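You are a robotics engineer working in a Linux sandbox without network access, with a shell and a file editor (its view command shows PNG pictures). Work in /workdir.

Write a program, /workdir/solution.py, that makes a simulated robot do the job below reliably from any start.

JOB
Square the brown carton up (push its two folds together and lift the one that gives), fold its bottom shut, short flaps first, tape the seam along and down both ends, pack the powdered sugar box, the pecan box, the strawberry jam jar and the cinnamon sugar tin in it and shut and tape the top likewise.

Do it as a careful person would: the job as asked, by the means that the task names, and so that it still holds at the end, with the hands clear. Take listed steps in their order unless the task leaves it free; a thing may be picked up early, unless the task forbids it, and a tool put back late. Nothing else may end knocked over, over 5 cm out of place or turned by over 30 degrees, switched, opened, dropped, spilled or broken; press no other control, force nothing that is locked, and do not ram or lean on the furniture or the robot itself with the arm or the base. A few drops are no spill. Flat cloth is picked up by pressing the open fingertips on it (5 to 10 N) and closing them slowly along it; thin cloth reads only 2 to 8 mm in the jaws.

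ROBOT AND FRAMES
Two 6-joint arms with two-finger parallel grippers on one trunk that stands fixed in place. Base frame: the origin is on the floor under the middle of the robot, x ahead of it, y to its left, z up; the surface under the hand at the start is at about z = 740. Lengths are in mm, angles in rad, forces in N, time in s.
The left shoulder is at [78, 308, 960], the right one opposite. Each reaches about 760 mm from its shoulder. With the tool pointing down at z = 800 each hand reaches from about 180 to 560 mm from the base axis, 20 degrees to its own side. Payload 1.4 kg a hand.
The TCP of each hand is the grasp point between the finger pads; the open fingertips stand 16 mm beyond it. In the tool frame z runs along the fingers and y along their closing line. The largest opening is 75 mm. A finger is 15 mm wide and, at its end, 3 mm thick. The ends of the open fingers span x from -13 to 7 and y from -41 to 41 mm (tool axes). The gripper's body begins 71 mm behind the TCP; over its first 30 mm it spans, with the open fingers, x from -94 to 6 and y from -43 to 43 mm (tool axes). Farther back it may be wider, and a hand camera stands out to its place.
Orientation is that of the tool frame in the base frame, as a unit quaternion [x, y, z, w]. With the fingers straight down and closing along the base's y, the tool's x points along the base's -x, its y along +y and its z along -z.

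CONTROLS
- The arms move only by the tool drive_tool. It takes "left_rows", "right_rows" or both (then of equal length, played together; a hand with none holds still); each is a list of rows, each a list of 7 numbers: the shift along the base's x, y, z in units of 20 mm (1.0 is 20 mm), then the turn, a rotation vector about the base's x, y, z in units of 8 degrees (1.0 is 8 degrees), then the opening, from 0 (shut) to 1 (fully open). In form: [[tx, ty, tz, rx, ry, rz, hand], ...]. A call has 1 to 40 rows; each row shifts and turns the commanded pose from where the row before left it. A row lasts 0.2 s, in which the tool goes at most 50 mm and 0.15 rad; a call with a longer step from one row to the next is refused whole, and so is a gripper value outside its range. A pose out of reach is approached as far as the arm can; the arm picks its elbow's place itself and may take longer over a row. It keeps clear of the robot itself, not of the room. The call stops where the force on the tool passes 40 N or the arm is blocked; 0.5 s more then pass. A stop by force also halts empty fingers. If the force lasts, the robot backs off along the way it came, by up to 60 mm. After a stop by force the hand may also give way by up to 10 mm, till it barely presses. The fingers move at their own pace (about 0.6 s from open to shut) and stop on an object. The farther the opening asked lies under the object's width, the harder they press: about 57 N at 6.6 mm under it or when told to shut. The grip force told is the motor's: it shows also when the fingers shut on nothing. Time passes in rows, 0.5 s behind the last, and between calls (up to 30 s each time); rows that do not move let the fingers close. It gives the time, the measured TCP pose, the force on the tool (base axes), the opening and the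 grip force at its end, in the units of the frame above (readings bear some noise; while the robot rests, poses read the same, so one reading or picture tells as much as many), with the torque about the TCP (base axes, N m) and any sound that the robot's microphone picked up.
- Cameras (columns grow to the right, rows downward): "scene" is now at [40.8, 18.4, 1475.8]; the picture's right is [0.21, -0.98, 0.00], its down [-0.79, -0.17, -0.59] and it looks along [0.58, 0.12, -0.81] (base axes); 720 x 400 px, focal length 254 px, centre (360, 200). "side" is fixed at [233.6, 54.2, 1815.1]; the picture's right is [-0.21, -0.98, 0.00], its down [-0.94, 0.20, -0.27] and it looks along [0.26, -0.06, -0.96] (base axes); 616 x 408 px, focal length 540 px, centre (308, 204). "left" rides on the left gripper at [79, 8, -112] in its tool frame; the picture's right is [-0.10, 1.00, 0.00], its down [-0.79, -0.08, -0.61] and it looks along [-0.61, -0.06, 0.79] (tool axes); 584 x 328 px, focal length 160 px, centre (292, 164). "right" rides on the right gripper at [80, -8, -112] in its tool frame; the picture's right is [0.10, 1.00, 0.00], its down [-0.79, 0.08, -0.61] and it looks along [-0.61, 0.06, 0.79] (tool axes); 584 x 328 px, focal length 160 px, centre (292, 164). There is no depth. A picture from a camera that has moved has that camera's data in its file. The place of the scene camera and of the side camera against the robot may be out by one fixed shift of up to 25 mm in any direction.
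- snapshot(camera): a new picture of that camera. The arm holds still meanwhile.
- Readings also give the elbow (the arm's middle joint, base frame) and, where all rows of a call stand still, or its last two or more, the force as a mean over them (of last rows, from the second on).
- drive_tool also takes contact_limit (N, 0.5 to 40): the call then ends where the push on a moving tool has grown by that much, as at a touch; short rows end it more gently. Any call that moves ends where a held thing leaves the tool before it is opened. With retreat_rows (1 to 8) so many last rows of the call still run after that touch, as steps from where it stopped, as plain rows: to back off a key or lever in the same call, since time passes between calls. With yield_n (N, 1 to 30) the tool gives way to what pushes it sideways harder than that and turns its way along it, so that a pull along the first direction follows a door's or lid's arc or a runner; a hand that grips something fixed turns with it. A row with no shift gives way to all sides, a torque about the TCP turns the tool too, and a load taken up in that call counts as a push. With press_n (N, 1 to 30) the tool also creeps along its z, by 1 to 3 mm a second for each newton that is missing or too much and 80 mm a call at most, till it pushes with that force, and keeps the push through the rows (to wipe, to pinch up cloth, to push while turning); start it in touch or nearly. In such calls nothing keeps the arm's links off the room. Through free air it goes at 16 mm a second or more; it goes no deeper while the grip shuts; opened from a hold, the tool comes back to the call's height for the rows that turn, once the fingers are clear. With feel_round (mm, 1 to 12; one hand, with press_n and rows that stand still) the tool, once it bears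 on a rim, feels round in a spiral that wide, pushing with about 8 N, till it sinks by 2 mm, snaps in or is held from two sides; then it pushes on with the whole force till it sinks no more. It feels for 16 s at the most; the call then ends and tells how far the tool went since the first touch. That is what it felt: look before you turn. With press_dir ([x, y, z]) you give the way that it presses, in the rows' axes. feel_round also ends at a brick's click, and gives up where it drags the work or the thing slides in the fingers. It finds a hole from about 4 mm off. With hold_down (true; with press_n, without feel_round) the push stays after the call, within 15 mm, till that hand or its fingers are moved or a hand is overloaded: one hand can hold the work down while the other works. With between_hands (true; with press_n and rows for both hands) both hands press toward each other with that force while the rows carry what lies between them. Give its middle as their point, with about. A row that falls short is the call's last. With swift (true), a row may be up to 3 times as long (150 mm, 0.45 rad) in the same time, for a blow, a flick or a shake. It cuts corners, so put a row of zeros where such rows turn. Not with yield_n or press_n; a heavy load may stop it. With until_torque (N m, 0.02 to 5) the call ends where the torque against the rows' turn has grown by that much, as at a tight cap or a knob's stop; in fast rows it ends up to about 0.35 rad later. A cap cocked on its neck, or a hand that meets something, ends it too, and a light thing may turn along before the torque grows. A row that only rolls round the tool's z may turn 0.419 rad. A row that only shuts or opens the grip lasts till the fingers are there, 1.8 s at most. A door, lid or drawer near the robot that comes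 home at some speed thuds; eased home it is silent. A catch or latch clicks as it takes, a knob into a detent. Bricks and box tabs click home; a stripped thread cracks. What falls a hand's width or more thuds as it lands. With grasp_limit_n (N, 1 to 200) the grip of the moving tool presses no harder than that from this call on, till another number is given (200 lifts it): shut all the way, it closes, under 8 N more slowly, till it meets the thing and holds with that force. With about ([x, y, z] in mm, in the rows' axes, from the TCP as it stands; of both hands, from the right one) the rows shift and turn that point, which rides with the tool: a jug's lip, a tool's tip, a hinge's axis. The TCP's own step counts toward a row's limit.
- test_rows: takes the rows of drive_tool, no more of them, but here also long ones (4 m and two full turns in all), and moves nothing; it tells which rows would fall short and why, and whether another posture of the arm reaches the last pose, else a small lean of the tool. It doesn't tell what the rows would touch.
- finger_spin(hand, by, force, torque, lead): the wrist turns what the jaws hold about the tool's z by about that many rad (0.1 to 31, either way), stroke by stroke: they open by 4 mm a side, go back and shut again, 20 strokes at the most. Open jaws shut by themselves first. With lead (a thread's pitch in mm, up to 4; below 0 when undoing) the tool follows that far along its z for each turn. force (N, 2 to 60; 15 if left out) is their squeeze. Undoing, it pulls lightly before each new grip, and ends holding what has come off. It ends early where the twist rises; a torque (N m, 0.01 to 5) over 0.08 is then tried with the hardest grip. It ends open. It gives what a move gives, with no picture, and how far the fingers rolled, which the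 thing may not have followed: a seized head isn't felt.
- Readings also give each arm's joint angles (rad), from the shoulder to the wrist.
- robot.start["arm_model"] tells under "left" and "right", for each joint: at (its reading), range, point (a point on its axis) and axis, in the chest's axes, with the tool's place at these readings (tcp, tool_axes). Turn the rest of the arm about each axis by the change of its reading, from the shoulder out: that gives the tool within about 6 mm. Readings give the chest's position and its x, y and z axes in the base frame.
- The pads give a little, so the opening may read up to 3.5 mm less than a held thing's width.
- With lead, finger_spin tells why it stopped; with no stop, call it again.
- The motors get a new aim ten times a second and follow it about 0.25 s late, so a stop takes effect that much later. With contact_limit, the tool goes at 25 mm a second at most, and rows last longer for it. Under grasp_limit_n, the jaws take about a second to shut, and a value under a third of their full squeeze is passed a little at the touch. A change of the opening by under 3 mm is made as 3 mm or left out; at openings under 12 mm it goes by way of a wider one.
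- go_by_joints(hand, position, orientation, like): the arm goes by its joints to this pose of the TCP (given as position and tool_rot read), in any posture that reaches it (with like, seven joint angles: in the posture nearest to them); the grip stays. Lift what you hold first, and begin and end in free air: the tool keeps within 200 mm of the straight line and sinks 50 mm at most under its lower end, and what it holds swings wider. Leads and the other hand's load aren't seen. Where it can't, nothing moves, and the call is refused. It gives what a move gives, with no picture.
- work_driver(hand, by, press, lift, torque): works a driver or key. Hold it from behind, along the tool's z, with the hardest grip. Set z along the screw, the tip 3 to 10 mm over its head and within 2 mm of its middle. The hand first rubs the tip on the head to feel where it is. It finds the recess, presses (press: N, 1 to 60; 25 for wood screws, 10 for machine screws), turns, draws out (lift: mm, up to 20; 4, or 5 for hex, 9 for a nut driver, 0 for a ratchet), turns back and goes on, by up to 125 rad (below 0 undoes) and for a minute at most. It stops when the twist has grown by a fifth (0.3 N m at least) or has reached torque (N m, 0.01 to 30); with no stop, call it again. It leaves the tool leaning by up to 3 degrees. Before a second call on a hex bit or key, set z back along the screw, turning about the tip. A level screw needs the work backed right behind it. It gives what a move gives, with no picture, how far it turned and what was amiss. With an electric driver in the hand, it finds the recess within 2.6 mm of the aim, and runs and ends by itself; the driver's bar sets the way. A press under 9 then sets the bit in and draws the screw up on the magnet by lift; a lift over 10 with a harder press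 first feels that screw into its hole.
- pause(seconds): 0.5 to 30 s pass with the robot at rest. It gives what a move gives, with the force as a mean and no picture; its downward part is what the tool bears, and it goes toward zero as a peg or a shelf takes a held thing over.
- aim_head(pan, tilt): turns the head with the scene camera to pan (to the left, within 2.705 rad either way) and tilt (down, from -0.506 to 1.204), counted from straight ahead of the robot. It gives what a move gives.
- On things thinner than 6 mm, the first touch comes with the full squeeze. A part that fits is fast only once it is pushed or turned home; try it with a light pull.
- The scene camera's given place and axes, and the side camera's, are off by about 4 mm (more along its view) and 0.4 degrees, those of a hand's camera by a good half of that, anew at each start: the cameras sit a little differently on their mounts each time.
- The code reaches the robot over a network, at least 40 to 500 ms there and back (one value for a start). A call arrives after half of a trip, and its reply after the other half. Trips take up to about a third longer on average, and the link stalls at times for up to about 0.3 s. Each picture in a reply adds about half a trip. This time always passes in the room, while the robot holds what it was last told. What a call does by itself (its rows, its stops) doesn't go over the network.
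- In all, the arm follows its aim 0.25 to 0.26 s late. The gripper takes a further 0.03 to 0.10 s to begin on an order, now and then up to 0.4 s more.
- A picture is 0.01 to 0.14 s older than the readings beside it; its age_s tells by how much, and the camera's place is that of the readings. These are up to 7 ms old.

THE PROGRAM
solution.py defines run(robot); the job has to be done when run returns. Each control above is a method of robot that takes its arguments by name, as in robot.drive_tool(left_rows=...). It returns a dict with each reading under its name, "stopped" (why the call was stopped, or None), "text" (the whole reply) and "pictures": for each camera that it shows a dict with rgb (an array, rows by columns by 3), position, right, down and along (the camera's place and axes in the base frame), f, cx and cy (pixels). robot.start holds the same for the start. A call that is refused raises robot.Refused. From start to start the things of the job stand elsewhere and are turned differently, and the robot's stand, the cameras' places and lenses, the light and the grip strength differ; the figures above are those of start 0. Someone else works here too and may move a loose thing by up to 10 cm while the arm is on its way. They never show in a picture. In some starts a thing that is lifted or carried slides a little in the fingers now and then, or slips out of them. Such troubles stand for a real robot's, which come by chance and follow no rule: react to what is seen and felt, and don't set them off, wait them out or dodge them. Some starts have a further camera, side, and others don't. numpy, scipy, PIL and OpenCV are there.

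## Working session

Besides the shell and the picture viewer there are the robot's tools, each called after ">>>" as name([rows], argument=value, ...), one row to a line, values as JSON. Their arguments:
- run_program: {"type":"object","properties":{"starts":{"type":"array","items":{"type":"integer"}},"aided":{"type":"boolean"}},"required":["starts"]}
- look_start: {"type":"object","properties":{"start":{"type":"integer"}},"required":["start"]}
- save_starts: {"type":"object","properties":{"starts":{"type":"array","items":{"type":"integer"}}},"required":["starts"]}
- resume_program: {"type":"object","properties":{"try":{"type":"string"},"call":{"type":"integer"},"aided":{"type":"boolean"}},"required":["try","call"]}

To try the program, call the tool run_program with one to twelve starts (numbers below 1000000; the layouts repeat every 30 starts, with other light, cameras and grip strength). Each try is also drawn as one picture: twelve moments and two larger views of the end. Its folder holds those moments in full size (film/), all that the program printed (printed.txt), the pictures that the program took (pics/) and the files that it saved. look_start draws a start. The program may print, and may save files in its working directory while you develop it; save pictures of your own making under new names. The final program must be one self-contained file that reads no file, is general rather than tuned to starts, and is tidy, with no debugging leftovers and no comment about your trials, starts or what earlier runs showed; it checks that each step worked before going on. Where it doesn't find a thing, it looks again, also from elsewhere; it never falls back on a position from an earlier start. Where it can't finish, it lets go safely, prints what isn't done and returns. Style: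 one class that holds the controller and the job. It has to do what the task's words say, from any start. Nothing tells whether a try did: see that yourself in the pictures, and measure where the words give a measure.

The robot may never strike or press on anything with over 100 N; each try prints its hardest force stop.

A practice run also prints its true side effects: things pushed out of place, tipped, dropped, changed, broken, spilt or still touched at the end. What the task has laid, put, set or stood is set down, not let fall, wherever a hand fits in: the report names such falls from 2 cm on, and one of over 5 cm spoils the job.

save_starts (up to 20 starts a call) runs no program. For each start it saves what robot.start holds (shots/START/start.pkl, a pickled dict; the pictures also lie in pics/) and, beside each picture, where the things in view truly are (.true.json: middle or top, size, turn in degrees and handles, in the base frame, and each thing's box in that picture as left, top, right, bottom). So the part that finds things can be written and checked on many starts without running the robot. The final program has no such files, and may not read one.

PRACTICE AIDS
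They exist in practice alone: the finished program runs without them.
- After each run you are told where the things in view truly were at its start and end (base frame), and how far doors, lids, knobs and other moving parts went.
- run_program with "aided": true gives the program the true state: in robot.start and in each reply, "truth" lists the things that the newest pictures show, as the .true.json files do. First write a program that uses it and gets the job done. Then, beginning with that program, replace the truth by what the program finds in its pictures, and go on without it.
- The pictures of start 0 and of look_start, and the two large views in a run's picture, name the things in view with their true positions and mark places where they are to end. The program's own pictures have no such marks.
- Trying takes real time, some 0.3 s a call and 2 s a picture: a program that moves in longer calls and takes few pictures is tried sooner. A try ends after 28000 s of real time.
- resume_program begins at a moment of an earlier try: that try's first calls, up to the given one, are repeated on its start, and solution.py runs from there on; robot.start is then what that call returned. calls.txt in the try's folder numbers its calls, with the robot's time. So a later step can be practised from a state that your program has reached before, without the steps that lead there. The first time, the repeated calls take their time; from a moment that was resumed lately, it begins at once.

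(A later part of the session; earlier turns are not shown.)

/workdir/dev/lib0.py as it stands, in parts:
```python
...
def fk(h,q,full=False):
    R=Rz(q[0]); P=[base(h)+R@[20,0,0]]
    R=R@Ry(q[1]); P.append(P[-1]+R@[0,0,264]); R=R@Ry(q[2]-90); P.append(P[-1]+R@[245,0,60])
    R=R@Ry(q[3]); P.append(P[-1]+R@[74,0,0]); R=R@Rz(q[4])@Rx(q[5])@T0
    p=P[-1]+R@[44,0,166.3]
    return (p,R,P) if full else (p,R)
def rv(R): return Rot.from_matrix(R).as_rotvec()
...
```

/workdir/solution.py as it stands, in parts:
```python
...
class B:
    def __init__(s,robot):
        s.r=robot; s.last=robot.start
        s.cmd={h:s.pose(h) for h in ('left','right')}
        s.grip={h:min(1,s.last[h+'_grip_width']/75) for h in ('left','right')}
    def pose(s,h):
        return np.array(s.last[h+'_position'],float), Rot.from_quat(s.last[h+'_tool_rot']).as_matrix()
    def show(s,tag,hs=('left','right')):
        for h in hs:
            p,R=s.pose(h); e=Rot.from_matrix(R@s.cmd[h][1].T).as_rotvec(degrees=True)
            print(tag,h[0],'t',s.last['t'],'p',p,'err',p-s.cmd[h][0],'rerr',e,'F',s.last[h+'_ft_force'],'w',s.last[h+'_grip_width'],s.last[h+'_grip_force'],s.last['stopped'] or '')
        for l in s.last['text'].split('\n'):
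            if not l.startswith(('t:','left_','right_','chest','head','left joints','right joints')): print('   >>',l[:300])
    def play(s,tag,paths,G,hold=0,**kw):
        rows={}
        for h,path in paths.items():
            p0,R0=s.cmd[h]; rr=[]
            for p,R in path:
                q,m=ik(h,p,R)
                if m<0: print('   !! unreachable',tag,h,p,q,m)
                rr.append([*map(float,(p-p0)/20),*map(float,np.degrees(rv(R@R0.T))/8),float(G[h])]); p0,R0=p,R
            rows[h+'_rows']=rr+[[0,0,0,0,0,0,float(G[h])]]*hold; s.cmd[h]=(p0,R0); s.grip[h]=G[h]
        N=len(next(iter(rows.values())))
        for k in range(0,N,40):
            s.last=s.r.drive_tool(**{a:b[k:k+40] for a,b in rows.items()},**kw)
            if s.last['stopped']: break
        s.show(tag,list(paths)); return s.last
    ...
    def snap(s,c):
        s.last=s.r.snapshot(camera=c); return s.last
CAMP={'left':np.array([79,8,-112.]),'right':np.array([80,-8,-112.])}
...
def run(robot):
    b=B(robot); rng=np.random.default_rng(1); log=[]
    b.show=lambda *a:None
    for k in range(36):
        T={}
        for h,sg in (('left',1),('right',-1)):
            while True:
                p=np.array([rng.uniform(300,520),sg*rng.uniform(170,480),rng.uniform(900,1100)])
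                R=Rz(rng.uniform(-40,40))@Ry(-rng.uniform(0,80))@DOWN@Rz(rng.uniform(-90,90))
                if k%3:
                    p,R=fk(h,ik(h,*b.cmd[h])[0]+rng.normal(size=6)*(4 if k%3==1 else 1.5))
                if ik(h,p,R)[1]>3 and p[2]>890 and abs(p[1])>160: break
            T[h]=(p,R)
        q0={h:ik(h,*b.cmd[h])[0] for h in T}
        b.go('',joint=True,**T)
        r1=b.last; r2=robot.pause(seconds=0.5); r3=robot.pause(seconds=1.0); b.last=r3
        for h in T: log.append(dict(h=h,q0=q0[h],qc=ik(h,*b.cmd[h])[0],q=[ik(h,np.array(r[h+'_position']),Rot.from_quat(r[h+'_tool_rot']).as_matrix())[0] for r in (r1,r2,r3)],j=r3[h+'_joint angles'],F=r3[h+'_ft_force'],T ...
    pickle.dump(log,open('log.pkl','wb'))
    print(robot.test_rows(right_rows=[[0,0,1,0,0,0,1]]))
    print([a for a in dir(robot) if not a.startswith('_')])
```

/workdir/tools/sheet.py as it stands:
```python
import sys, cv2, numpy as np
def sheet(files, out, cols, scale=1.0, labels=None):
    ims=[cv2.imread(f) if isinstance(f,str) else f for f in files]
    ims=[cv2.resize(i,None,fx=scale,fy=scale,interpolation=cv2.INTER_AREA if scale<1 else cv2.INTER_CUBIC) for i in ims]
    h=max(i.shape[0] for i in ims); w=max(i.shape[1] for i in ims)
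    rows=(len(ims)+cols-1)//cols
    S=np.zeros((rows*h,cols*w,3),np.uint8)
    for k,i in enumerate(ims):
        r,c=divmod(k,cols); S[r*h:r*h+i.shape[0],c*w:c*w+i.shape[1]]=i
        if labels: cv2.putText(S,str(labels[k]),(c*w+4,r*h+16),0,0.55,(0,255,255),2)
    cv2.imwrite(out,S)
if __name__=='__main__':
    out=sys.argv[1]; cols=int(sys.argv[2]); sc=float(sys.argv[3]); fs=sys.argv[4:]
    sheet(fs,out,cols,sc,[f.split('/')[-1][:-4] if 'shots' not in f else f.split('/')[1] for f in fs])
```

>>> run_program(starts=[0,1], aided=true)

```text
start 0: the program ran to its end; ended at 174 s after 109 calls; force stops 0; side effects: none; picture: runs/005_start0/film.png
truly, at the start (base frame, mm): brown carton middle [454.0, -240.0, 742.0], turned -102.0 degrees; powdered sugar box middle [575.0, 171.0, 762.0], turned -152.0 degrees; brown carton inside top [405.0, -230.0, 813.0], turned -102.0 degrees; pecan box middle [491.0, 125.0, 760.0], turned -152.0 degrees; strawberry jam jar middle [622.0, 85.0, 766.0], turned -152.0 degrees; cinnamon sugar tin middle [538.0, 39.0, 764.0], turned -152.0 degrees; brown carton front bottom flap middle [364.0, -221.0, 742.0], turned to 0.0 degrees (shut 90.0, open 0.0); brown carton left bottom flap middle [374.0, -193.0, 748.0], turned to 0.0 degrees (shut 90.0, open 0.0); brown carton back bottom flap middle [335.0, -358.0, 751.0], turned to 0.0 degrees (shut 90.0, open 0.0); brown carton left wall middle [460.0, -211.0, 748.0], turned to 2.0 degrees (shut 90.0, open 0.0); brown carton back wall middle [424.0, -377.0, 751.0], turned to 178.0 degrees (shut 90.0, open 0.0); brown carton left top flap middle [545.0, -229.0, 748.0], turned to 0.0 degrees (shut 90.0, open 0.0); brown carton front top flap middle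 [543.0, -260.0, 742.0], turned to 0.0 degrees (shut 90.0, open 0.0); yellow napkin middle [486.0, 499.0, 764.0], its own corners [[453.0, 529.0, 741.0], [474.0, 381.0, 745.0], [515.0, 525.0, 799.0], [494.0, 623.0, 729.0]], 22% lying open; brown carton back top flap middle [514.0, -396.0, 751.0], turned to 0.0 degrees (shut 90.0, open 0.0); red tape gun middle [509.0, -581.0, 769.0], turned 13.0 degrees
truly, at the end (base frame, mm): brown carton middle [454.0, -240.0, 742.0], turned -102.0 degrees; powdered sugar box middle [575.0, 171.0, 762.0], turned -152.0 degrees; brown carton inside top [405.0, -230.0, 813.0], turned -102.0 degrees; pecan box middle [491.0, 125.0, 760.0], turned -152.0 degrees; strawberry jam jar middle [622.0, 85.0, 766.0], turned -152.0 degrees; cinnamon sugar tin middle [538.0, 39.0, 764.0], turned -152.0 degrees; yellow napkin middle [486.0, 499.0, 764.0], its own corners [[453.0, 529.0, 741.0], [474.0, 381.0, 745.0], [515.0, 525.0, 799.0], [494.0, 623.0, 729.0]], 22% lying open; brown carton back bottom flap middle [335.0, -358.0, 751.0], turned to 0.0 degrees (shut 90.0, open 0.0); brown carton back wall middle [424.0, -377.0, 751.0], turned to 178.0 degrees (shut 90.0, open 0.0); brown carton back top flap middle [514.0, -396.0, 751.0], turned to 0.0 degrees (shut 90.0, open 0.0); brown carton front bottom flap middle [364.0, -221.0, 742.0], turned to 0.0 degrees (shut 90.0, open 0.0); brown carton left bottom flap middle [374.0, -193.0, 748.0], turned to 0.0 degrees (shut 90.0, open 0.0); red tape gun middle [509.0, -581.0, 769.0], turned 13.0 degrees; toppings tray middle [556.0, 106.0, 746.0], turned -152.0 degrees; brown carton left wall middle [460.0, -211.0, 748.0], turned to 2.0 degrees (shut 90.0, open 0.0); brown carton front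 top flap middle [543.0, -260.0, 742.0], turned to 0.0 degrees (shut 90.0, open 0.0)
truly, parts that move: brown carton front bottom flap turns from 90 (shut) to 0 (open) degrees: 0 at the start, 0 to 0 on the way, 0 at the end; brown carton left bottom flap turns from 90 (shut) to 0 (open) degrees: 0 at the start, 0 to 0 on the way, 0 at the end; brown carton back bottom flap turns from 90 (shut) to 0 (open) degrees: 0 at the start, 0 to 0 on the way, 0 at the end; brown carton left wall turns from 90 (shut) to 0 (open) degrees: 2 at the start, 2 to 2 on the way, 2 at the end; brown carton back wall turns from 90 (shut) to 0 (open) degrees: 178 at the start, 178 to 178 on the way, 178 at the end; brown carton left top flap turns from 90 (shut) to 0 (open) degrees: 0 at the start, 0 to 0 on the way, 0 at the end; brown carton front top flap turns from 90 (shut) to 0 (open) degrees: 0 at the start, 0 to 0 on the way, 0 at the end; brown carton back top flap turns from 90 (shut) to 0 (open) degrees: 0 at the start, 0 to 0 on the way, 0 at the end
 {'name': 'strawberry jam jar', 'centre': [622.0, 85.0, 766.0], 'size': [50.0, 50.0, 44.0], 'yaw': -152.0, 'tilt': 0, 'foot_top_z': [744.0, 788.0]}, {'name': 'cinnamon sugar tin', 'centre': [538.0, 39.0, 764.0], 'size': [55.0, 55.0, 40.0], 'yaw': -152.0, 'tilt': 0, 'foot_top_z': [744.0, 784.0]}, {'name': 'yellow napkin', 'centre': [486.0, 499.0, 764.0], 'corners': [[426.0, 423.0, 741.0], [474.0, 381.0, 745.0], [576.0, 560.0, 749.0], [487.0, 633.0, 740.0]], 'top_z': 820.0, 'own_corners': [[453.0, 529.0, 741.0], [474.0, 381.0, 745.0], [515.0, 525.0, 799.0], [494.0, 623.0, 729.0]], 'lies_open': 0.22}, {'name': 'brown carton back bottom flap', 'centre': [335.0, -358.0, 751.0], 'handles': [[302.0, -384.0, 751.0]], 'moves': 'turns', 'axis':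 [-0.21, -0.98, 0.0], 'pivot': [370.0, -366.0, 751.0], 'now': 0.0, 'shut_open': [90.0, 0.0]}, {'name': 'brown carton back wall', 'centre': [424.0, -377.0, 751.0], 'moves': 'turns', 'axis': [-0.98, 0.21, 0.0], 'pivot': [403.0, -475.0, 749.0], 'now': 178.0, 'shut_open': [90.0, 0.0]}, {'name': 'brown carton back top flap', 'centre': [514.0, -396.0, 751.0], 'handles': [[540.0, -402.0, 751.0]], 'moves': 'turns', 'axis': [0.21, 0.98, 0.0], 'pivot': [479.0, -389.0, 751.0], 'now': 0.0, 'shut_open': [90.0, 0.0]}, {'name': 'brown carton front bottom flap', 'centre': [364.0, -221.0, 742.0], 'handles': [[344.0, -184.0, 742.0]], 'moves': 'turns', 'axis': [0.21, 0.98, 0.0], 'pivot': [399.0, -229.0, 742.0], 'now': 0.0, 'shut_open': [90.0, 0.0]}, {'name': 'brown carton left bottom flap', 'centre': [374.0, -193.0, 748.0], 'handles': [[343.0, -209.0, 749.0]], 'moves': 'turns', 'axis': [-0.21, -0.98, 0.03], 'pivot': [409.0, -200.0, 748.0], 'now': 0.0, 'shut_open': [90.0, 0.0]}, {'name': 'red tape gun', 'centre': [509.0, -581.0, 769.0], 'size': [307.0, 125.0, 58.0], 'yaw': 13.0, 'tilt': 0, 'foot_top_z': [740.0, 798.0], 'handles': [[421.0, -619.0, 769.0]]}, {'name': 'toppings tray', 'centre': [556.0, 106.0, 746.0], 'size': [200.0, 200.0, 12.0], 'yaw': -152.0, 'tilt': 0, 'foot_top_z': [740.0, 752.0]}, {'name': 'brown carton left wall', 'centre': [460.0, -211.0, 748.0], 'moves': 'turns', 'axis': [-0.98, 0.21, 0.0], 'pivot': [445.0, -279.0, 749.0], 'now': 2.0, 'shut_open': [90.0, 0.0]}, {'name': 'brown carton front top flap', 'centre': [543.0, -260.0, 742.0], 'handles': [[570.0, -265.0, 742.0]], 'moves': 'turns', 'axis': [-0.21, -0.98, 0.0], 'pivot': [508.0, -252.0, 742.0], 'now': 0.0, 'shut_open': [90.0, 0.0]}], 'pictures': {}}
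['Refused', 'start']

start 1: the program ran to its end; ended at 207 s after 109 calls; force stops 0; side effects: none; picture: runs/005_start1/film.png
truly, at the start (base frame, mm): powdered sugar box middle [651.0, 267.0, 762.0], turned 153.0 degrees; brown carton inside top [460.0, -92.0, 813.0], turned -116.0 degrees; pecan box middle [566.0, 311.0, 760.0], turned 153.0 degrees; strawberry jam jar middle [607.0, 180.0, 766.0], turned 153.0 degrees; cinnamon sugar tin middle [521.0, 223.0, 764.0], turned 153.0 degrees; brown carton back bottom flap middle [360.0, -199.0, 751.0], turned to 0.0 degrees (shut 90.0, open 0.0); brown carton front bottom flap middle [422.0, -74.0, 742.0], turned to 0.0 degrees (shut 90.0, open 0.0); brown carton left bottom flap middle [439.0, -49.0, 748.0], turned to 0.0 degrees (shut 90.0, open 0.0); brown carton right bottom flap middle [350.0, -228.0, 744.0], turned to -0.0 degrees (shut 90.0, open 0.0); toppings tray middle [587.0, 246.0, 746.0], turned 153.0 degrees; brown carton back wall middle [442.0, -240.0, 751.0], turned to 178.0 degrees (shut 90.0, open 0.0); brown carton left wall middle [517.0, -87.0, 748.0], turned to 2.0 degrees (shut 90.0, open 0.0); brown carton left top flap middle [596.0, -126.0, 748.0], turned to 0.0 degrees (shut 90.0, open 0.0); brown carton back top flap middle [524.0, -280.0, 751.0], turned to 0.0 degrees (shut 90.0, open 0.0); brown carton front top flap middle [586.0, -155.0, 742.0], turned to 0.0 degrees (shut 90.0, open 0.0)
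truly, at the end (base frame, mm): powdered sugar box middle [651.0, 267.0, 762.0], turned 153.0 degrees; brown carton inside top [460.0, -92.0, 813.0], turned -116.0 degrees; pecan box middle [566.0, 311.0, 760.0], turned 153.0 degrees; strawberry jam jar middle [607.0, 180.0, 766.0], turned 153.0 degrees; cinnamon sugar tin middle [521.0, 223.0, 764.0], turned 153.0 degrees; yellow napkin middle [486.0, 599.0, 764.0], its own corners [[453.0, 629.0, 741.0], [474.0, 481.0, 745.0], [515.0, 625.0, 799.0], [494.0, 723.0, 729.0]], 22% lying open; toppings tray middle [587.0, 246.0, 746.0], turned 153.0 degrees; red tape gun middle [485.0, -540.0, 769.0], turned 18.0 degrees; brown carton right wall middle [429.0, -267.0, 744.0], turned to 2.0 degrees (shut 90.0, open 0.0); brown carton right bottom flap middle [350.0, -228.0, 744.0], turned to -0.0 degrees (shut 90.0, open 0.0); brown carton back wall middle [442.0, -240.0, 751.0], turned to 178.0 degrees (shut 90.0, open 0.0); brown carton back bottom flap middle [360.0, -199.0, 751.0], turned to 0.0 degrees (shut 90.0, open 0.0); brown carton back top flap middle [524.0, -280.0, 751.0], turned to 0.0 degrees (shut 90.0, open 0.0)
truly, parts that move: brown carton back bottom flap turns from 90 (shut) to 0 (open) degrees: 0 at the start, 0 to 0 on the way, 0 at the end; brown carton front bottom flap turns from 90 (shut) to 0 (open) degrees: 0 at the start, 0 to 0 on the way, 0 at the end; brown carton left bottom flap turns from 90 (shut) to 0 (open) degrees: 0 at the start, 0 to 0 on the way, 0 at the end; brown carton right bottom flap turns from 90 (shut) to 0 (open) degrees: -0 at the start, -0 to -0 on the way, -0 at the end; brown carton back wall turns from 90 (shut) to 0 (open) degrees: 178 at the start, 178 to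 178 on the way, 178 at the end; brown carton left wall turns from 90 (shut) to 0 (open) degrees: 2 at the start, 2 to 2 on the way, 2 at the end; brown carton left top flap turns from 90 (shut) to 0 (open) degrees: 0 at the start, 0 to 0 on the way, 0 at the end; brown carton back top flap turns from 90 (shut) to 0 (open) degrees: 0 at the start, 0 to 0 on the way, 0 at the end
{'stopped': None, 'text': 'every row is in reach', 'every row is in reach': '', 'truth': [{'name': 'powdered sugar box', 'centre': [651.0, 267.0, 762.0], 'size': [50.0, 80.0, 36.0], 'yaw': 153.0, 'tilt': 0, 'foot_top_z': [744.0, 780.0]}, {'name': 'brown carton inside', 'top': [460.0, -92.0, 813.0], 'size': [188.0, 128.0], 'yaw': -116.0}, {'name': 'pecan box', 'centre': [566.0, 311.0, 760.0], 'size': [48.0, 76.0, 32.0], 'yaw': 153.0, 'tilt': 0, 'foot_top_z': [744.0, 776.0]}, {'name': 'strawberry jam jar', 'centre': [607.0, 180.0, 766.0], 'size': [50.0, 50.0, 44.0], 'yaw': 153.0, 'tilt': 0, 'foot_top_z': [744.0, 788.0]}, {'name': 'cinnamon sugar tin', 'centre': [521.0, 223.0, 764.0], 'size': [55.0, 55.0, 40.0], 'yaw': 153.0, 'tilt': 0, 'foot_top_z': [744.0, 784.0]}, {'name': 'yellow napkin', 'centre': [486.0, 599.0, 764.0], 'corners': [[425.0, 524.0, 741.0], [474.0, 481.0, 745.0], [576.0, 660.0, 749.0], [486.0, 733.0, 740.0]], 'top_z': 820.0, 'own_corners': [[453.0, 629.0, 741.0], [474.0, 481.0, 745.0], [515.0, 625.0, 799.0], [494.0, 723.0, 729.0]], 'lies_open': 0.22}, {'name': 'toppings tray', 'centre': [587.0, 246.0, 746.0], 'size': [200.0, 200.0, 12.0], 'yaw': 153.0, 'tilt': 0, 'foot_top_z': [740.0, 752.0]}, {'name': 'red tape gun', 'centre': [485.0, -540.0, 769.0], 'size': [307.0, 125.0, 58.0], 'yaw': 18.0, 'tilt': 0, 'foot_top_z': [740.0, 798.0], 'handles': [[401.0, -585.0, 769.0]]}, {'name':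 'brown carton right bottom flap', 'centre': [350.0, -228.0, 744.0], 'handles': [[336.0, -196.0, 743.0]], 'moves': 'turns', 'axis': [0.44, 0.9, -0.03], 'pivot': [382.0, -244.0, 744.0], 'now': -0.0, 'shut_open': [90.0, 0.0]}, {'name': 'brown carton back wall', 'centre': [442.0, -240.0, 751.0], 'moves': 'turns', 'axis': [-0.9, 0.44, 0.0], 'pivot': [398.0, -329.0, 749.0], 'now': 178.0, 'shut_open': [90.0, 0.0]}, {'name': 'brown carton back bottom flap', 'centre': [360.0, -199.0, 751.0], 'handles': [[322.0, -216.0, 751.0]], 'moves': 'turns', 'axis': [-0.44, -0.9, 0.0], 'pivot': [392.0, -215.0, 751.0], 'now': 0.0, 'shut_open': [90.0, 0.0]}, {'name': 'brown carton back top flap', 'centre': [524.0, -280.0, 751.0], 'handles': [[549.0, -292.0, 751.0]], 'moves': 'turns', 'axis': [0.44, 0.9, 0.0], 'pivot': [492.0, -264.0, 751.0], 'now': 0.0, 'shut_open': [90.0, 0.0]}], 'pictures': {}}
['Refused', 'start']
```

```bash
cd /workdir; cat > /tmp/t.py <<'E'
exec(open('dev/lib0.py').read())
np.set_printoptions(precision=2)
for st in (0,1):
  L=pickle.load(open(f'runs/005_start{st}/log.pkl','rb'))
  for h in ('left','right'):
    l=[x for x in L if x['h']==h]
    dq=np.array([x['qc']-x['q0'] for x in l]); e=np.array([x['q'][2]-x['qc'] for x in l]); e0=np.array([x['q'][0]-x['qc'] for x in l]);e1=np.array([x['q'][1]-x['qc'] for x in l])
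    print(st,h,'creep',np.abs(e-e0).mean(0),np.abs(e-e1).mean(0))
    for j in range(6):
        m=np.abs(dq[:,j])>3
        A=np.c_[np.sign(dq[m,j]),np.ones(m.sum())]; c=np.linalg.lstsq(A,e[m,j],rcond=None)[0]
        print('  j',j,c,'res',np.std(A@c-e[m,j]).round(2))
    if st==0 and h=='right':
        for k in range(14): print(dq[k],e0[k],e[k])
E
python3 /tmp/t.py
```

```text
0 left creep [0.07 0.07 0.14 0.32 0.27 0.41] [0.02 0.03 0.06 0.06 0.03 0.03]
  j 0 [-0.35 -0.08] res 0.12
  j 1 [-0.95  0.02] res 0.26
  j 2 [-1.01  0.11] res 0.17
  j 3 [-1.23 -0.02] res 0.22
  j 4 [-0.88  0.11] res 0.18
  j 5 [-0.8  -0.23] res 0.17
0 right creep [0.05 0.06 0.13 0.28 0.24 0.41] [0.03 0.04 0.07 0.08 0.04 0.04]
  j 0 [-0.36 -0.09] res 0.08
  j 1 [-0.98  0.07] res 0.26
  j 2 [-1.09  0.19] res 0.18
  j 3 [-1.34 -0.07] res 0.24
  j 4 [-1.16  0.12] res 0.18
  j 5 [-0.8  -0.07] res 0.14
[  7.7  -13.79  18.58 -51.92 -43.48  33.31] [-0.46  1.27 -0.67  1.8   2.02 -1.63] [-0.48  1.31 -0.74  1.21  1.37 -1.09]
[-0.49  8.45 -4.43 -1.51  8.17  2.59] [-0.07 -0.89  2.04  1.05 -1.75 -1.24] [-0.11 -0.93  1.57  0.94 -1.09 -0.81]
[-0.75  1.29 -1.58  1.37 -0.03 -1.87] [ 0.45 -1.39  1.93 -0.43 -1.09  0.64] [ 0.39 -1.24  1.64 -0.28 -1.01  0.57]
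[ -3.63 -12.56   9.15   4.24  -1.48  68.12] [ 0.45  1.5  -1.02 -1.26  0.42 -1.97] [ 0.41  1.38 -0.89 -1.33  0.42 -0.75]
[ 2.13 -1.65  1.13 -0.7  -3.38 -1.28] [-0.36  1.43 -1.01 -0.5   1.54  0.5 ] [-0.36  1.4  -0.91 -0.46  1.34  0.44]
[-1.35 -0.61  2.46 -1.75  0.24 -3.21] [ 0.54  1.51 -1.17  1.25  0.88  1.43] [ 0.48  1.44 -1.04  1.33  0.94  0.87]
[ -46.04  -17.16   -1.33   14.8    58.73 -140.82] [ 0.26  1.18 -0.12 -1.38 -1.19  1.2 ] [ 0.09  1.18 -0.21 -1.28 -0.72  0.48]
[ -6.22   0.65  -1.82   4.91   3.85 -10.85] [ 0.18  0.48  1.35 -1.43 -1.09  1.05] [ 0.16  0.49  1.22 -1.23 -0.96  0.7 ]
[-0.36 -0.87 -0.18 -1.75 -0.66 -0.31] [ 0.18  1.28  0.86  0.32 -0.33  0.55] [ 0.15  1.07  0.79  0.36 -0.4   0.55]
[ 53.51 -13.86  32.13  -6.77 -27.17 137.32] [-0.58  0.67 -0.93  1.43  1.31 -1.39] [-0.42  0.6  -0.82  1.3   1.15 -0.78]
[-1.42  1.26 -1.35 -0.21  0.98 -2.99] [ 0.68 -0.53  0.45  1.3   0.18  1.38] [ 0.66 -0.54  0.45  1.29  0.16  1.44]
[ 0.5  -3.72  4.66 -1.02 -1.09  1.29] [ 0.22  0.9  -0.85  1.42  1.1   0.08] [ 0.24  0.8  -0.92  1.23  1.08  0.07]
[-26.61  58.07 -60.34  33.62   2.3   17.72] [ 0.39 -1.13  1.39 -1.47 -1.34 -1.1 ] [ 0.33 -1.21  1.51 -1.42 -1.27 -1.05]
[-6.67  5.54 -0.29 -2.57 -3.63 -1.54] [ 0.3  -1.2   1.44  0.91  1.    0.38] [ 0.26 -1.15  1.27  1.02  1.    0.34]
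1 left creep [0.07 0.06 0.11 0.26 0.22 0.45] [0.03 0.04 0.06 0.06 0.06 0.04]
  j 0 [-0.4  -0.03] res 0.3
  j 1 [-1.04  0.09] res 0.3
  j 2 [-1.11  0.11] res 0.29
  j 3 [-1.35  0.02] res 0.18
  j 4 [-1.18  0.12] res 0.28
  j 5 [-0.61 -0.08] res 0.32
1 right creep [0.05 0.08 0.13 0.28 0.23 0.4 ] [0.03 0.04 0.07 0.07 0.04 0.05]
  j 0 [-0.35 -0.14] res 0.16
  j 1 [-0.83  0.09] res 0.4
  j 2 [-0.87  0.28] res 0.39
  j 3 [-1.36 -0.01] res 0.43
  j 4 [-0.89  0.05] res 0.15
  j 5 [-0.88 -0.15] res 0.21
```

```bash
cd /workdir; cat >> dev/lib0.py <<'E'
def jac(h,q):
    p,R=fk(h,q); J=np.zeros((6,6))
    for j in range(6):
        d=np.zeros(6); d[j]=0.01; p2,R2=fk(h,q+d)
        J[:3,j]=(p2-p)/1000/np.radians(0.01); J[3:,j]=rv(R2@R.T)/np.radians(0.01)
    return J
E
cat > /tmp/t.py <<'E'
exec(open('dev/lib0.py').read())
np.set_printoptions(precision=2)
for st in (0,1):
  L=pickle.load(open(f'runs/005_start{st}/log.pkl','rb'))
  for h in ('left','right'):
    l=[x for x in L if x['h']==h]
    e=np.radians([x['q'][2]-x['qc'] for x in l]); tau=np.array([jac(h,x['q'][2]).T@np.r_[x['F'],x['T']] for x in l])
    out=[]
    for j in range(6):
        A=np.c_[e[:,j],np.ones(len(e))]; c=np.linalg.lstsq(A,tau[:,j],rcond=None)[0]; out.append((c[0],c[1],np.std(A@c-tau[:,j])))
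    print(st,h,'\n',np.array(out).T)
E
python3 /tmp/t.py
```

```text
0 left 
 [[43.36  2.   96.25  9.96  4.09  2.94]
 [ 0.05  0.01  0.03  0.04  0.    0.04]
 [ 0.41  0.78  0.5   1.    0.29  0.17]]
0 right 
 [[ 53.82 -13.21 101.06 -13.07   4.45   5.52]
 [  0.33   0.31  -0.24   0.2    0.09   0.01]
 [  0.7    0.74   0.51   1.09   0.25   0.17]]
1 left 
 [[33.    3.1  84.26 -2.23  2.51  4.24]
 [-0.03  0.01  0.09 -0.05 -0.02  0.02]
 [ 0.44  0.71  0.67  1.01  0.32  0.17]]
1 right 
 [[39.04 -4.47 92.62 -7.75  4.81  4.61]
 [ 0.28  0.26 -0.21  0.24  0.1   0.03]
 [ 0.6   0.64  0.61  0.89  0.24  0.16]]
```

```bash
cd /workdir; cat > dev/lib1.py <<'E'
import numpy as np, time, json, os, pickle, sys
from scipy.spatial.transform import Rotation as Rot
np.set_printoptions(precision=1, suppress=True, linewidth=170)
def unit(v):
    v=np.asarray(v,float); return v/np.linalg.norm(v)
def frame(z,x):
    z=unit(z); x=np.asarray(x,float); x=unit(x-z*(x@z)); return np.c_[x,np.cross(z,x),z]
def Rz(d):
    c,s=np.cos(np.radians(d)),np.sin(np.radians(d)); return np.array([[c,-s,0],[s,c,0],[0,0,1]])
def Ry(d):
    c,s=np.cos(np.radians(d)),np.sin(np.radians(d)); return np.array([[c,0,s],[0,1,0],[-s,0,c]])
def Rx(d):
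    c,s=np.cos(np.radians(d)),np.sin(np.radians(d)); return np.array([[1,0,0],[0,c,-s],[0,s,c]])
def rv(R): return Rot.from_matrix(R).as_rotvec()
def rm(w): return Rot.from_rotvec(w).as_matrix()
def V(*a): return np.array(a,float)
UP=V(0,0,1)
DOWN=frame([0,0,-1],[-1,0,0])
LO=np.array([-148,-88,2,-88,-88,-118.]); HI=np.array([148,118,175,88,88,118.])
T0=np.array([[0,0,1],[0,1,0],[-1,0,0.]])
FR=np.array([0.36,0.98,1.05,1.3,1.05,0.8])
HS=('left','right')
def base(h): return np.array([60,300 if h=='left' else -300,960.])
def ik(h,p,R):
    W=np.asarray(p,float)-166.3*R[:,2]-44*R[:,0]-base(h)
    q1=np.degrees(np.arctan2(W[1],W[0])); M=Rz(-q1)@R@T0.T
    z=M[:,0]; q5=np.degrees(np.arcsin(np.clip(z[1],-1,1))); ph=np.degrees(np.arctan2(-z[2],z[0]))
    if ph<-120: ph+=360
    N=Rz(-q5)@Ry(-ph)@M; q6=np.degrees(np.arctan2(N[2,1],N[1,1]))
    r=np.hypot(W[0],W[1])-20-74*np.cos(np.radians(ph)); hh=W[2]+74*np.sin(np.radians(ph))
    d=np.hypot(r,hh); a,b=264,252.3
    c=(d*d-a*a-b*b)/(2*a*b)
    e=np.arccos(np.clip(c,-1,1)); q2=np.degrees(np.arctan2(r,hh)-np.arctan2(b*np.sin(e),a+b*np.cos(e)))
    q3=np.degrees(e)+13.76; q4=ph-(q2+q3-90)
    q=np.array([q1,q2,q3,q4,q5,q6])
    return q,min((q-LO).min(),(HI-q).min(),np.degrees(e)-10-max(0,d-a-b))
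def fk(h,q,full=False):
    R=Rz(q[0]); P=[base(h)+R@[20,0,0]]
    R=R@Ry(q[1]); P.append(P[-1]+R@[0,0,264]); R=R@Ry(q[2]-90); P.append(P[-1]+R@[245,0,60])
    R=R@Ry(q[3]); P.append(P[-1]+R@[74,0,0]); R=R@Rz(q[4])@Rx(q[5])@T0
    p=P[-1]+R@[44,0,166.3]
    return (p,R,P) if full else (p,R)
def jac(h,q):
    p,R=fk(h,q); J=np.zeros((6,6))
    for j in range(6):
        d=np.zeros(6); d[j]=0.01; p2,R2=fk(h,q+d)
        J[:3,j]=(p2-p)/1000/np.radians(0.01); J[3:,j]=rv(R2@R.T)/np.radians(0.01)
    return J
def tool(az,tilt,camaz=None,cam=None):
    """tool pointing down, leaning by tilt toward azimuth az; camera side toward camaz"""
    z=Rz(az)@V(np.sin(np.radians(tilt)),0,-np.cos(np.radians(tilt)))
    if cam is not None: return frame(z,cam)
    return rm(np.radians(tilt)*(Rz(az)@V(0,-1,0)))@frame(-UP,Rz(camaz)@V(1,0,0))
def tip(p,R,off=(-3,0,16)): return (np.asarray(p,float)-R@np.array(off,float),R)
CAMP={'left':np.array([79,8,-112.]),'right':np.array([80,-8,-112.])}
class B:
    def __init__(s,robot):
        s.r=robot; s.last=robot.start; s.quiet=False
        if os.path.exists('/workdir/dev/resume.pkl') and robot.start['t']>0:
            st=pickle.load(open('/workdir/dev/resume.pkl','rb')); s.__dict__.update(st); s.n0=st['n']
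        else:
            s.qd={h:s.q(h) for h in HS}; s.cmd={h:s.pose(h) for h in HS}
            s.fr={h:np.zeros(6) for h in HS}; s.load={h:np.zeros(6) for h in HS}
            s.grip={h:min(1,s.last[h+'_grip_width']/75) for h in HS}; s.n=0; s.mem={}
        s.states={}
    def call(s,name,**kw):
        r=getattr(s.r,name)(**kw); s.n+=1
        if 'left_position' in r: s.last=r
        else: s.last={**s.last,**{k:v for k,v in r.items() if k in('truth','pictures')}}
        return r
    def save(s):
        s.states[s.n]=pickle.loads(pickle.dumps({k:getattr(s,k) for k in ('qd','cmd','fr','load','grip','n','mem')}))
        pickle.dump(s.states,open('states.pkl','wb'))
    def pose(s,h):
        return np.array(s.last[h+'_position'],float), Rot.from_quat(s.last[h+'_tool_rot']).as_matrix()
    def q(s,h):
        j=np.degrees(s.last[h+'_joint angles']); g=-1 if h=='left' else 1
        return V(g*j[0],j[1],j[3],j[4],-g*(j[5]-90),g*j[6])
    def aim(s,h): return fk(h,s.qd[h])
    def show(s,tag,hs=HS):
        s.save()
        if s.quiet and not s.last['stopped']: return
        for h in hs:
            p,R=s.pose(h); a=s.aim(h)
            print(f"#{s.n} {tag} {h[0]} t{s.last['t']:.0f} p",p,'e',p-a[0],'dq',s.q(h)-s.qd[h],'F',np.array(s.last[h+'_ft_force']),'w',s.last[h+'_grip_width'],s.last['stopped'] or '')
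        for l in s.last['text'].split('\n'):
            if not l.startswith(('t:','left_','right_','chest','head','left joints','right joints')): print('   >>',l[:250])
    def play(s,tag,paths,G={},hold=0,**kw):
        rows={}
        for h,path in paths.items():
            p0,R0=s.cmd[h]; rr=[]; g=float(G.get(h,s.grip[h]))
            for q in path:
                s.fr[h]=np.clip(s.fr[h]+6*(q-s.qd[h]),-FR,FR); s.qd[h]=q
                p,R=fk(h,np.clip(q+s.fr[h]+s.load[h],LO+[0,0,16,.5,.5,.5],HI-.5))
                d=p-p0; w=rv(R@R0.T); k=min(1,49/(np.linalg.norm(d)+1e-9),0.148/(np.linalg.norm(w)+1e-9)); d*=k; w*=k
                rr.append([*map(float,d/20),*map(float,np.degrees(w)/8),g]); p0,R0=p0+d,rm(w)@R0
            rows[h+'_rows']=rr+[[0,0,0,0,0,0,g]]*hold; s.cmd[h]=(p0,R0); s.grip[h]=g
        N=len(next(iter(rows.values())))
        for k in range(0,N,40):
            s.call('drive_tool',**{a:b[k:k+40] for a,b in rows.items()},**kw)
            if s.last['stopped']: break
        s.show(tag,list(paths)); return s.last
    def go(s,tag='',step=25,ang=0.09,n=None,hold=1,joint=False,**kw):
        """targets: pose or list of poses"""
        T={h:kw.pop(h) for h in HS if h in kw}
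        G={h:kw.pop('g'+h[0]) for h in HS if 'g'+h[0] in kw}
        for h in G:
            if h not in T: T[h]=s.aim(h)
        T={h:(t if isinstance(t,list) else [t]) for h,t in T.items()}
        K=max(len(t) for t in T.values())
        cur={h:s.aim(h) for h in T}; out={h:[] for h in T}
        for k in range(K):
            nx={}
            for h,t in T.items():
                p,R=t[min(k,len(t)-1)]; nx[h]=(np.array(p,float),cur[h][1] if R is None else R)
            def path(h,n):
                (p0,R0),(p,R)=cur[h],nx[h]; us=np.arange(1,n+1)/n
                if joint:
                    a,b=ik(h,p0,R0)[0],ik(h,p,R)[0]; return [fk(h,a+(b-a)*u) for u in us]
                w=rv(R@R0.T); return [(p0+(p-p0)*u,rm(w*u)@R0) for u in us]
            m=n or 1
            if n is None:
                for h in T:
                    P=[cur[h]]+path(h,6)
                    for a,b in zip(P,P[1:]): m=max(m,int(np.ceil(6*max(np.linalg.norm(a[0]-b[0])/step,np.linalg.norm(rv(b[1]@a[1].T))/ang)-1e-6)))
            for h in T:
                q,mg=ik(h,*nx[h])
                if mg<0: print('   !! unreachable',tag,h,nx[h][0],q,mg)
                out[h]+=[ik(h,*x)[0] for x in path(h,m)]
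            cur=nx
        return s.play(tag,out,G,hold,**kw)
    def settle(s,tag,*hs,tol=1.5,k=3):
        for i in range(k):
            todo=[h for h in hs if np.linalg.norm(s.pose(h)[0]-s.aim(h)[0])>tol or np.abs(s.q(h)-s.qd[h]).max()>0.7]
            if not todo: break
            for h in todo:
                e=s.qd[h]-s.q(h); same=(e*s.fr[h]>=0)
                s.load[h]=s.load[h]+e
                s.fr[h]=np.where(same|(np.abs(e)<0.15),s.fr[h],np.clip(s.fr[h]+6*e,-FR,FR))
            qq=s.quiet; s.quiet=True
            s.play(tag,{h:[s.qd[h]] for h in todo},hold=2); s.quiet=qq
        s.show(tag+'*',hs)
    def snap(s,*cs):
        for c in cs: r=s.call('snapshot',camera=c)
        s.save(); return r
    def truth(s): return {t['name'].replace('brown carton ','').replace('brown ',''):t for t in s.last['truth']}
    def state(s,tag=''):
        T=s.truth(); c=T.get('carton'); i=T.get('inside')
        print('   ~',tag,'C',c and (c['centre'],c['yaw'],c['tilt']),'I',i and i['top'],' '.join(f"{''.join(w[:1] for w in n.split()) if 'wall' in n else n[0]+n.split()[1][0].upper()}={t['now']:.0f}" for n,t in sorted(T.items(),key=lambda x:x[0].split()[1:]+[x[0]]) if 'now' in t))
E
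cat > tools/res.py <<'E'
import sys,pickle
# prepare dev/resume.pkl: run dir, call number in the controller's own count
S=pickle.load(open(f'/workdir/runs/{sys.argv[1]}/states.pkl','rb')); n=int(sys.argv[2])
pickle.dump(S[n],open('/workdir/dev/resume.pkl','wb')); print('ok',n)
E
cat > dev/e3.py <<'E'
def run(robot):
    b=B(robot); T=b.truth(); c=T['carton']
    O=V(*c['centre'][:2],740); Y=c['yaw']; C=Rz(Y)
    P=lambda x,y,z: O+C@V(x,y,z)
    RL=tool(-65,42,camaz=200); RR=tool(Y+180,10,camaz=Y+180)
    print(ik('left',*tip(P(-115,0,0),RL)),ik('right',*tip(P(255,0,0),RR)))
    b.go('up',left=tip(P(-120,0,120),RL),right=tip(P(258,0,120),RR),gl=0,gr=0.7,joint=True)
    b.call('aim_head',pan=-0.5,tilt=1.0)
    b.go('dn',left=tip(P(-120,0,30),RL),right=tip(P(258,0,30),RR))
    b.settle('s','left','right'); b.snap('scene','left','right')
    for z in (15,5,-5,-15,-25):
        b.go('dn',left=tip(P(-120,0,z),RL),right=tip(P(258,0,z),RR),step=5,hold=2)
    b.snap('scene','left','right','side'); b.state()
E
cat > tools/mk.sh <<'E'
#!/bin/bash
cd /workdir; cat dev/lib1.py "$@" > solution.py
E
chmod +x tools/mk.sh; tools/mk.sh dev/e3.py
```

```text
(no output)
```

>>> run_program(starts=[0], aided=true)

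```text
start 0: the program ran to its end; ended at 22 s after 17 calls; force stops 0; side effects: none; picture: runs/006_start0/film.png
truly, at the start (base frame, mm): brown carton middle [454.0, -240.0, 742.0], turned -102.0 degrees; powdered sugar box middle [575.0, 171.0, 762.0], turned -152.0 degrees; brown carton inside top [405.0, -230.0, 813.0], turned -102.0 degrees; pecan box middle [491.0, 125.0, 760.0], turned -152.0 degrees; strawberry jam jar middle [622.0, 85.0, 766.0], turned -152.0 degrees; cinnamon sugar tin middle [538.0, 39.0, 764.0], turned -152.0 degrees; brown carton front bottom flap middle [364.0, -221.0, 742.0], turned to 0.0 degrees (shut 90.0, open 0.0); brown carton left bottom flap middle [374.0, -193.0, 748.0], turned to 0.0 degrees (shut 90.0, open 0.0); brown carton back bottom flap middle [335.0, -358.0, 751.0], turned to 0.0 degrees (shut 90.0, open 0.0); brown carton left wall middle [460.0, -211.0, 748.0], turned to 2.0 degrees (shut 90.0, open 0.0); brown carton back wall middle [424.0, -377.0, 751.0], turned to 178.0 degrees (shut 90.0, open 0.0); brown carton left top flap middle [545.0, -229.0, 748.0], turned to 0.0 degrees (shut 90.0, open 0.0); brown carton front top flap middle [543.0, -260.0, 742.0], turned to 0.0 degrees (shut 90.0, open 0.0); yellow napkin middle [486.0, 499.0, 764.0], its own corners [[453.0, 529.0, 741.0], [474.0, 381.0, 745.0], [515.0, 525.0, 799.0], [494.0, 623.0, 729.0]], 22% lying open; brown carton back top flap middle [514.0, -396.0, 751.0], turned to 0.0 degrees (shut 90.0, open 0.0); red tape gun middle [509.0, -581.0, 769.0], turned 13.0 degrees
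truly, at the end (base frame, mm): brown carton middle [454.0, -240.0, 742.0], turned -102.0 degrees; powdered sugar box middle [575.0, 171.0, 762.0], turned -152.0 degrees; brown carton inside top [405.0, -230.0, 813.0], turned -102.0 degrees; pecan box middle [491.0, 125.0, 760.0], turned -152.0 degrees; strawberry jam jar middle [622.0, 85.0, 766.0], turned -152.0 degrees; cinnamon sugar tin middle [538.0, 39.0, 764.0], turned -152.0 degrees; brown carton left wall middle [460.0, -211.0, 748.0], turned to 2.0 degrees (shut 90.0, open 0.0); brown carton back wall middle [424.0, -377.0, 751.0], turned to 178.0 degrees (shut 90.0, open 0.0); brown carton left bottom flap middle [374.0, -193.0, 748.0], turned to 0.0 degrees (shut 90.0, open 0.0); brown carton left top flap middle [545.0, -229.0, 748.0], turned to 0.0 degrees (shut 90.0, open 0.0); brown carton back top flap middle [514.0, -396.0, 751.0], turned to 0.0 degrees (shut 90.0, open 0.0); brown carton back bottom flap middle [335.0, -358.0, 751.0], turned to 0.0 degrees (shut 90.0, open 0.0); red tape gun middle [509.0, -581.0, 769.0], turned 13.0 degrees; brown carton front bottom flap middle [364.0, -221.0, 742.0], turned to 0.0 degrees (shut 90.0, open 0.0); brown carton front top flap middle [543.0, -260.0, 742.0], turned to 0.0 degrees (shut 90.0, open 0.0); toppings tray middle [556.0, 106.0, 746.0], turned -152.0 degrees
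truly, parts that move: brown carton front bottom flap turns from 90 (shut) to 0 (open) degrees: 0 at the start, 0 to 0 on the way, 0 at the end; brown carton left bottom flap turns from 90 (shut) to 0 (open) degrees: 0 at the start, 0 to 0 on the way, 0 at the end; brown carton back bottom flap turns from 90 (shut) to 0 (open) degrees: 0 at the start, 0 to 0 on the way, 0 at the end; brown carton left wall turns from 90 (shut) to 0 (open) degrees: 2 at the start, 2 to 2 on the way, 2 at the end; brown carton back wall turns from 90 (shut) to 0 (open) degrees: 178 at the start, 178 to 178 on the way, 178 at the end; brown carton left top flap turns from 90 (shut) to 0 (open) degrees: 0 at the start, 0 to 0 on the way, 0 at the end; brown carton front top flap turns from 90 (shut) to 0 (open) degrees: 0 at the start, 0 to 0 on the way, 0 at the end; brown carton back top flap turns from 90 (shut) to 0 (open) degrees: 0 at the start, 0 to 0 on the way, 0 at the end
(array([-36.8,  62.3,  77.1,   2.2, -18.5, -63.2]), np.float64(53.30576437137394)) (array([-38.6,  48.7,  91. ,  44.8,   8.9,  63.1]), np.float64(43.164903393051986))
#1 up l t6 p [ 467.8 -115.2  875.9] e [-3.7 -1.3  4.1] dq [-0.3 -0.9  0.8 -0.3 -0.2  0.2] F [-8.5  6.7  1.1] w 0.0 
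#1 up r t6 p [ 399.2 -493.   877.5] e [-1.1 -0.9  1.2] dq [-0.1 -0.5  0.5 -0.4 -0.3 -0.1] F [-6.8  6.1 -0.3] w 53.1 
#3 dn l t10 p [ 468.3 -117.   784.9] e [-3.3 -3.   3.1] dq [-0.4 -0.4  0.2  0.3 -0.2 -0.1] F [ 0.5 -0.9  2.6] w 0.0 
#3 dn r t10 p [ 397.5 -492.   786. ] e [-2.9  0.2 -0.3] dq [-0.1 -0.4  0.8 -0.4 -0.1 -0.1] F [0.9 0.3 2.8] w 53.1 
#5 s* l t12 p [ 472.5 -113.8  782.5] e [0.9 0.2 0.7] dq [ 0.1 -0.   0.1 -0.2 -0.1  0. ] F [-5.2  4.3  2. ] w 0.0 
#5 s* r t12 p [ 400.1 -493.1  787.3] e [-0.3 -0.9  1. ] dq [-0.1  0.  -0.1  0.3  0.   0.1] F [-1.6  1.2  1.4] w 53.1 
#9 dn l t14 p [ 471.6 -115.   767.9] e [ 0.  -1.   1.1] dq [-0.1 -0.1  0.1 -0.3  0.  -0.1] F [-4.4  3.9  3.4] w 0.0 
#9 dn r t14 p [ 399.9 -492.   772. ] e [-0.5  0.2  0.7] dq [-0.1 -0.1  0.   0.2  0.   0.3] F [-0.6  0.   1.9] w 53.1 
#10 dn l t16 p [ 471.1 -114.9  758.4] e [-0.5 -0.9  1.6] dq [-0.1 -0.3  0.2 -0.1  0.  -0.1] F [-7.1  5.9  3.9] w 0.0 
#10 dn r t16 p [ 400.1 -492.2  761.8] e [-0.3 -0.   0.5] dq [-0.1  0.1 -0.1  0.3  0.   0.3] F [ 0.1 -0.3  3.3] w 53.1 
#11 dn l t18 p [ 473.1 -116.5  757.5] e [ 1.5 -2.5 10.7] dq [-0.1 -1.1 -0.2  0.8 -0.2 -0.1] F [-8.8  8.3  5.9] w 0.0 
#11 dn r t18 p [ 400.4 -492.   756.7] e [0.  0.2 5.4] dq [ 0.  -0.5 -0.4  1.   0.1  0.3] F [-0.5 -1.2  6.2] w 52.8 
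#12 dn l t19 p [ 475.4 -118.6  756.5] e [ 3.8 -4.6 19.7] dq [ 0.1 -1.8 -0.5  0.9 -1.1 -0.1] F [-8.9 10.3  9.8] w 0.0 
#12 dn r t19 p [ 400.8 -491.7  755.8] e [ 0.4  0.5 14.5] dq [-0.1 -1.7 -0.4  2.4  0.6  0.3] F [-1.8  0.  10. ] w 52.8 
#13 dn l t21 p [ 477.7 -119.9  755.4] e [ 6.1 -5.9 28.6] dq [ 0.4 -2.5 -0.7  1.2 -2.3 -0.2] F [-10.1  10.6  11.9] w 0.0 
#13 dn r t21 p [ 400.5 -492.   754.8] e [ 0.1  0.2 23.5] dq [-0.5 -2.8 -0.4  3.6  1.5  0.3] F [-5.1  0.5 14.7] w 52.8 
   ~  C ([454.0, -240.0, 742.0], -102.0, 0) I [405.0, -230.0, 813.0] bB=0 fB=0 lB=0 bT=0 fT=0 lT=0 bw=178 lw=2
```

```bash
cd /workdir; tail -3 runs/006_start0/calls.txt; cat > tools/last.py <<'E'
import sys,glob,os
sys.path.insert(0,'/workdir/tools')
from sheet import sheet
import cv2
# last.py run cols scale [filter or slice]
run=glob.glob(f'/workdir/runs/{sys.argv[1]}*')[0]; cols=int(sys.argv[2]); sc=float(sys.argv[3])
fs=sorted(glob.glob(run+'/pics/*.png'),key=lambda f:int(os.path.basename(f).split('_')[0]))
fs=[f for f in fs if not os.path.basename(f).startswith('000')]
crop=None
for a in sys.argv[4:]:
    if a.count(',')==3: crop=list(map(int,a.split(',')))
    elif ':' in a: fs=eval('fs['+a+']')
    else: fs=[f for f in fs if any(k in os.path.basename(f) for k in a.split('+'))]
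ims=[cv2.imread(f) for f in fs]
if crop: ims=[i[crop[1]:crop[3],crop[0]:crop[2]] for i in ims]
sheet(ims,'/workdir/view/a.png',cols,sc,[os.path.basename(f)[:-4] for f in fs]); print(len(fs))
E
python3 tools/last.py 006 2 1.2 -4:
```

```text
15 21.1 s snapshot
16 21.3 s snapshot
17 21.4 s snapshot
4
```

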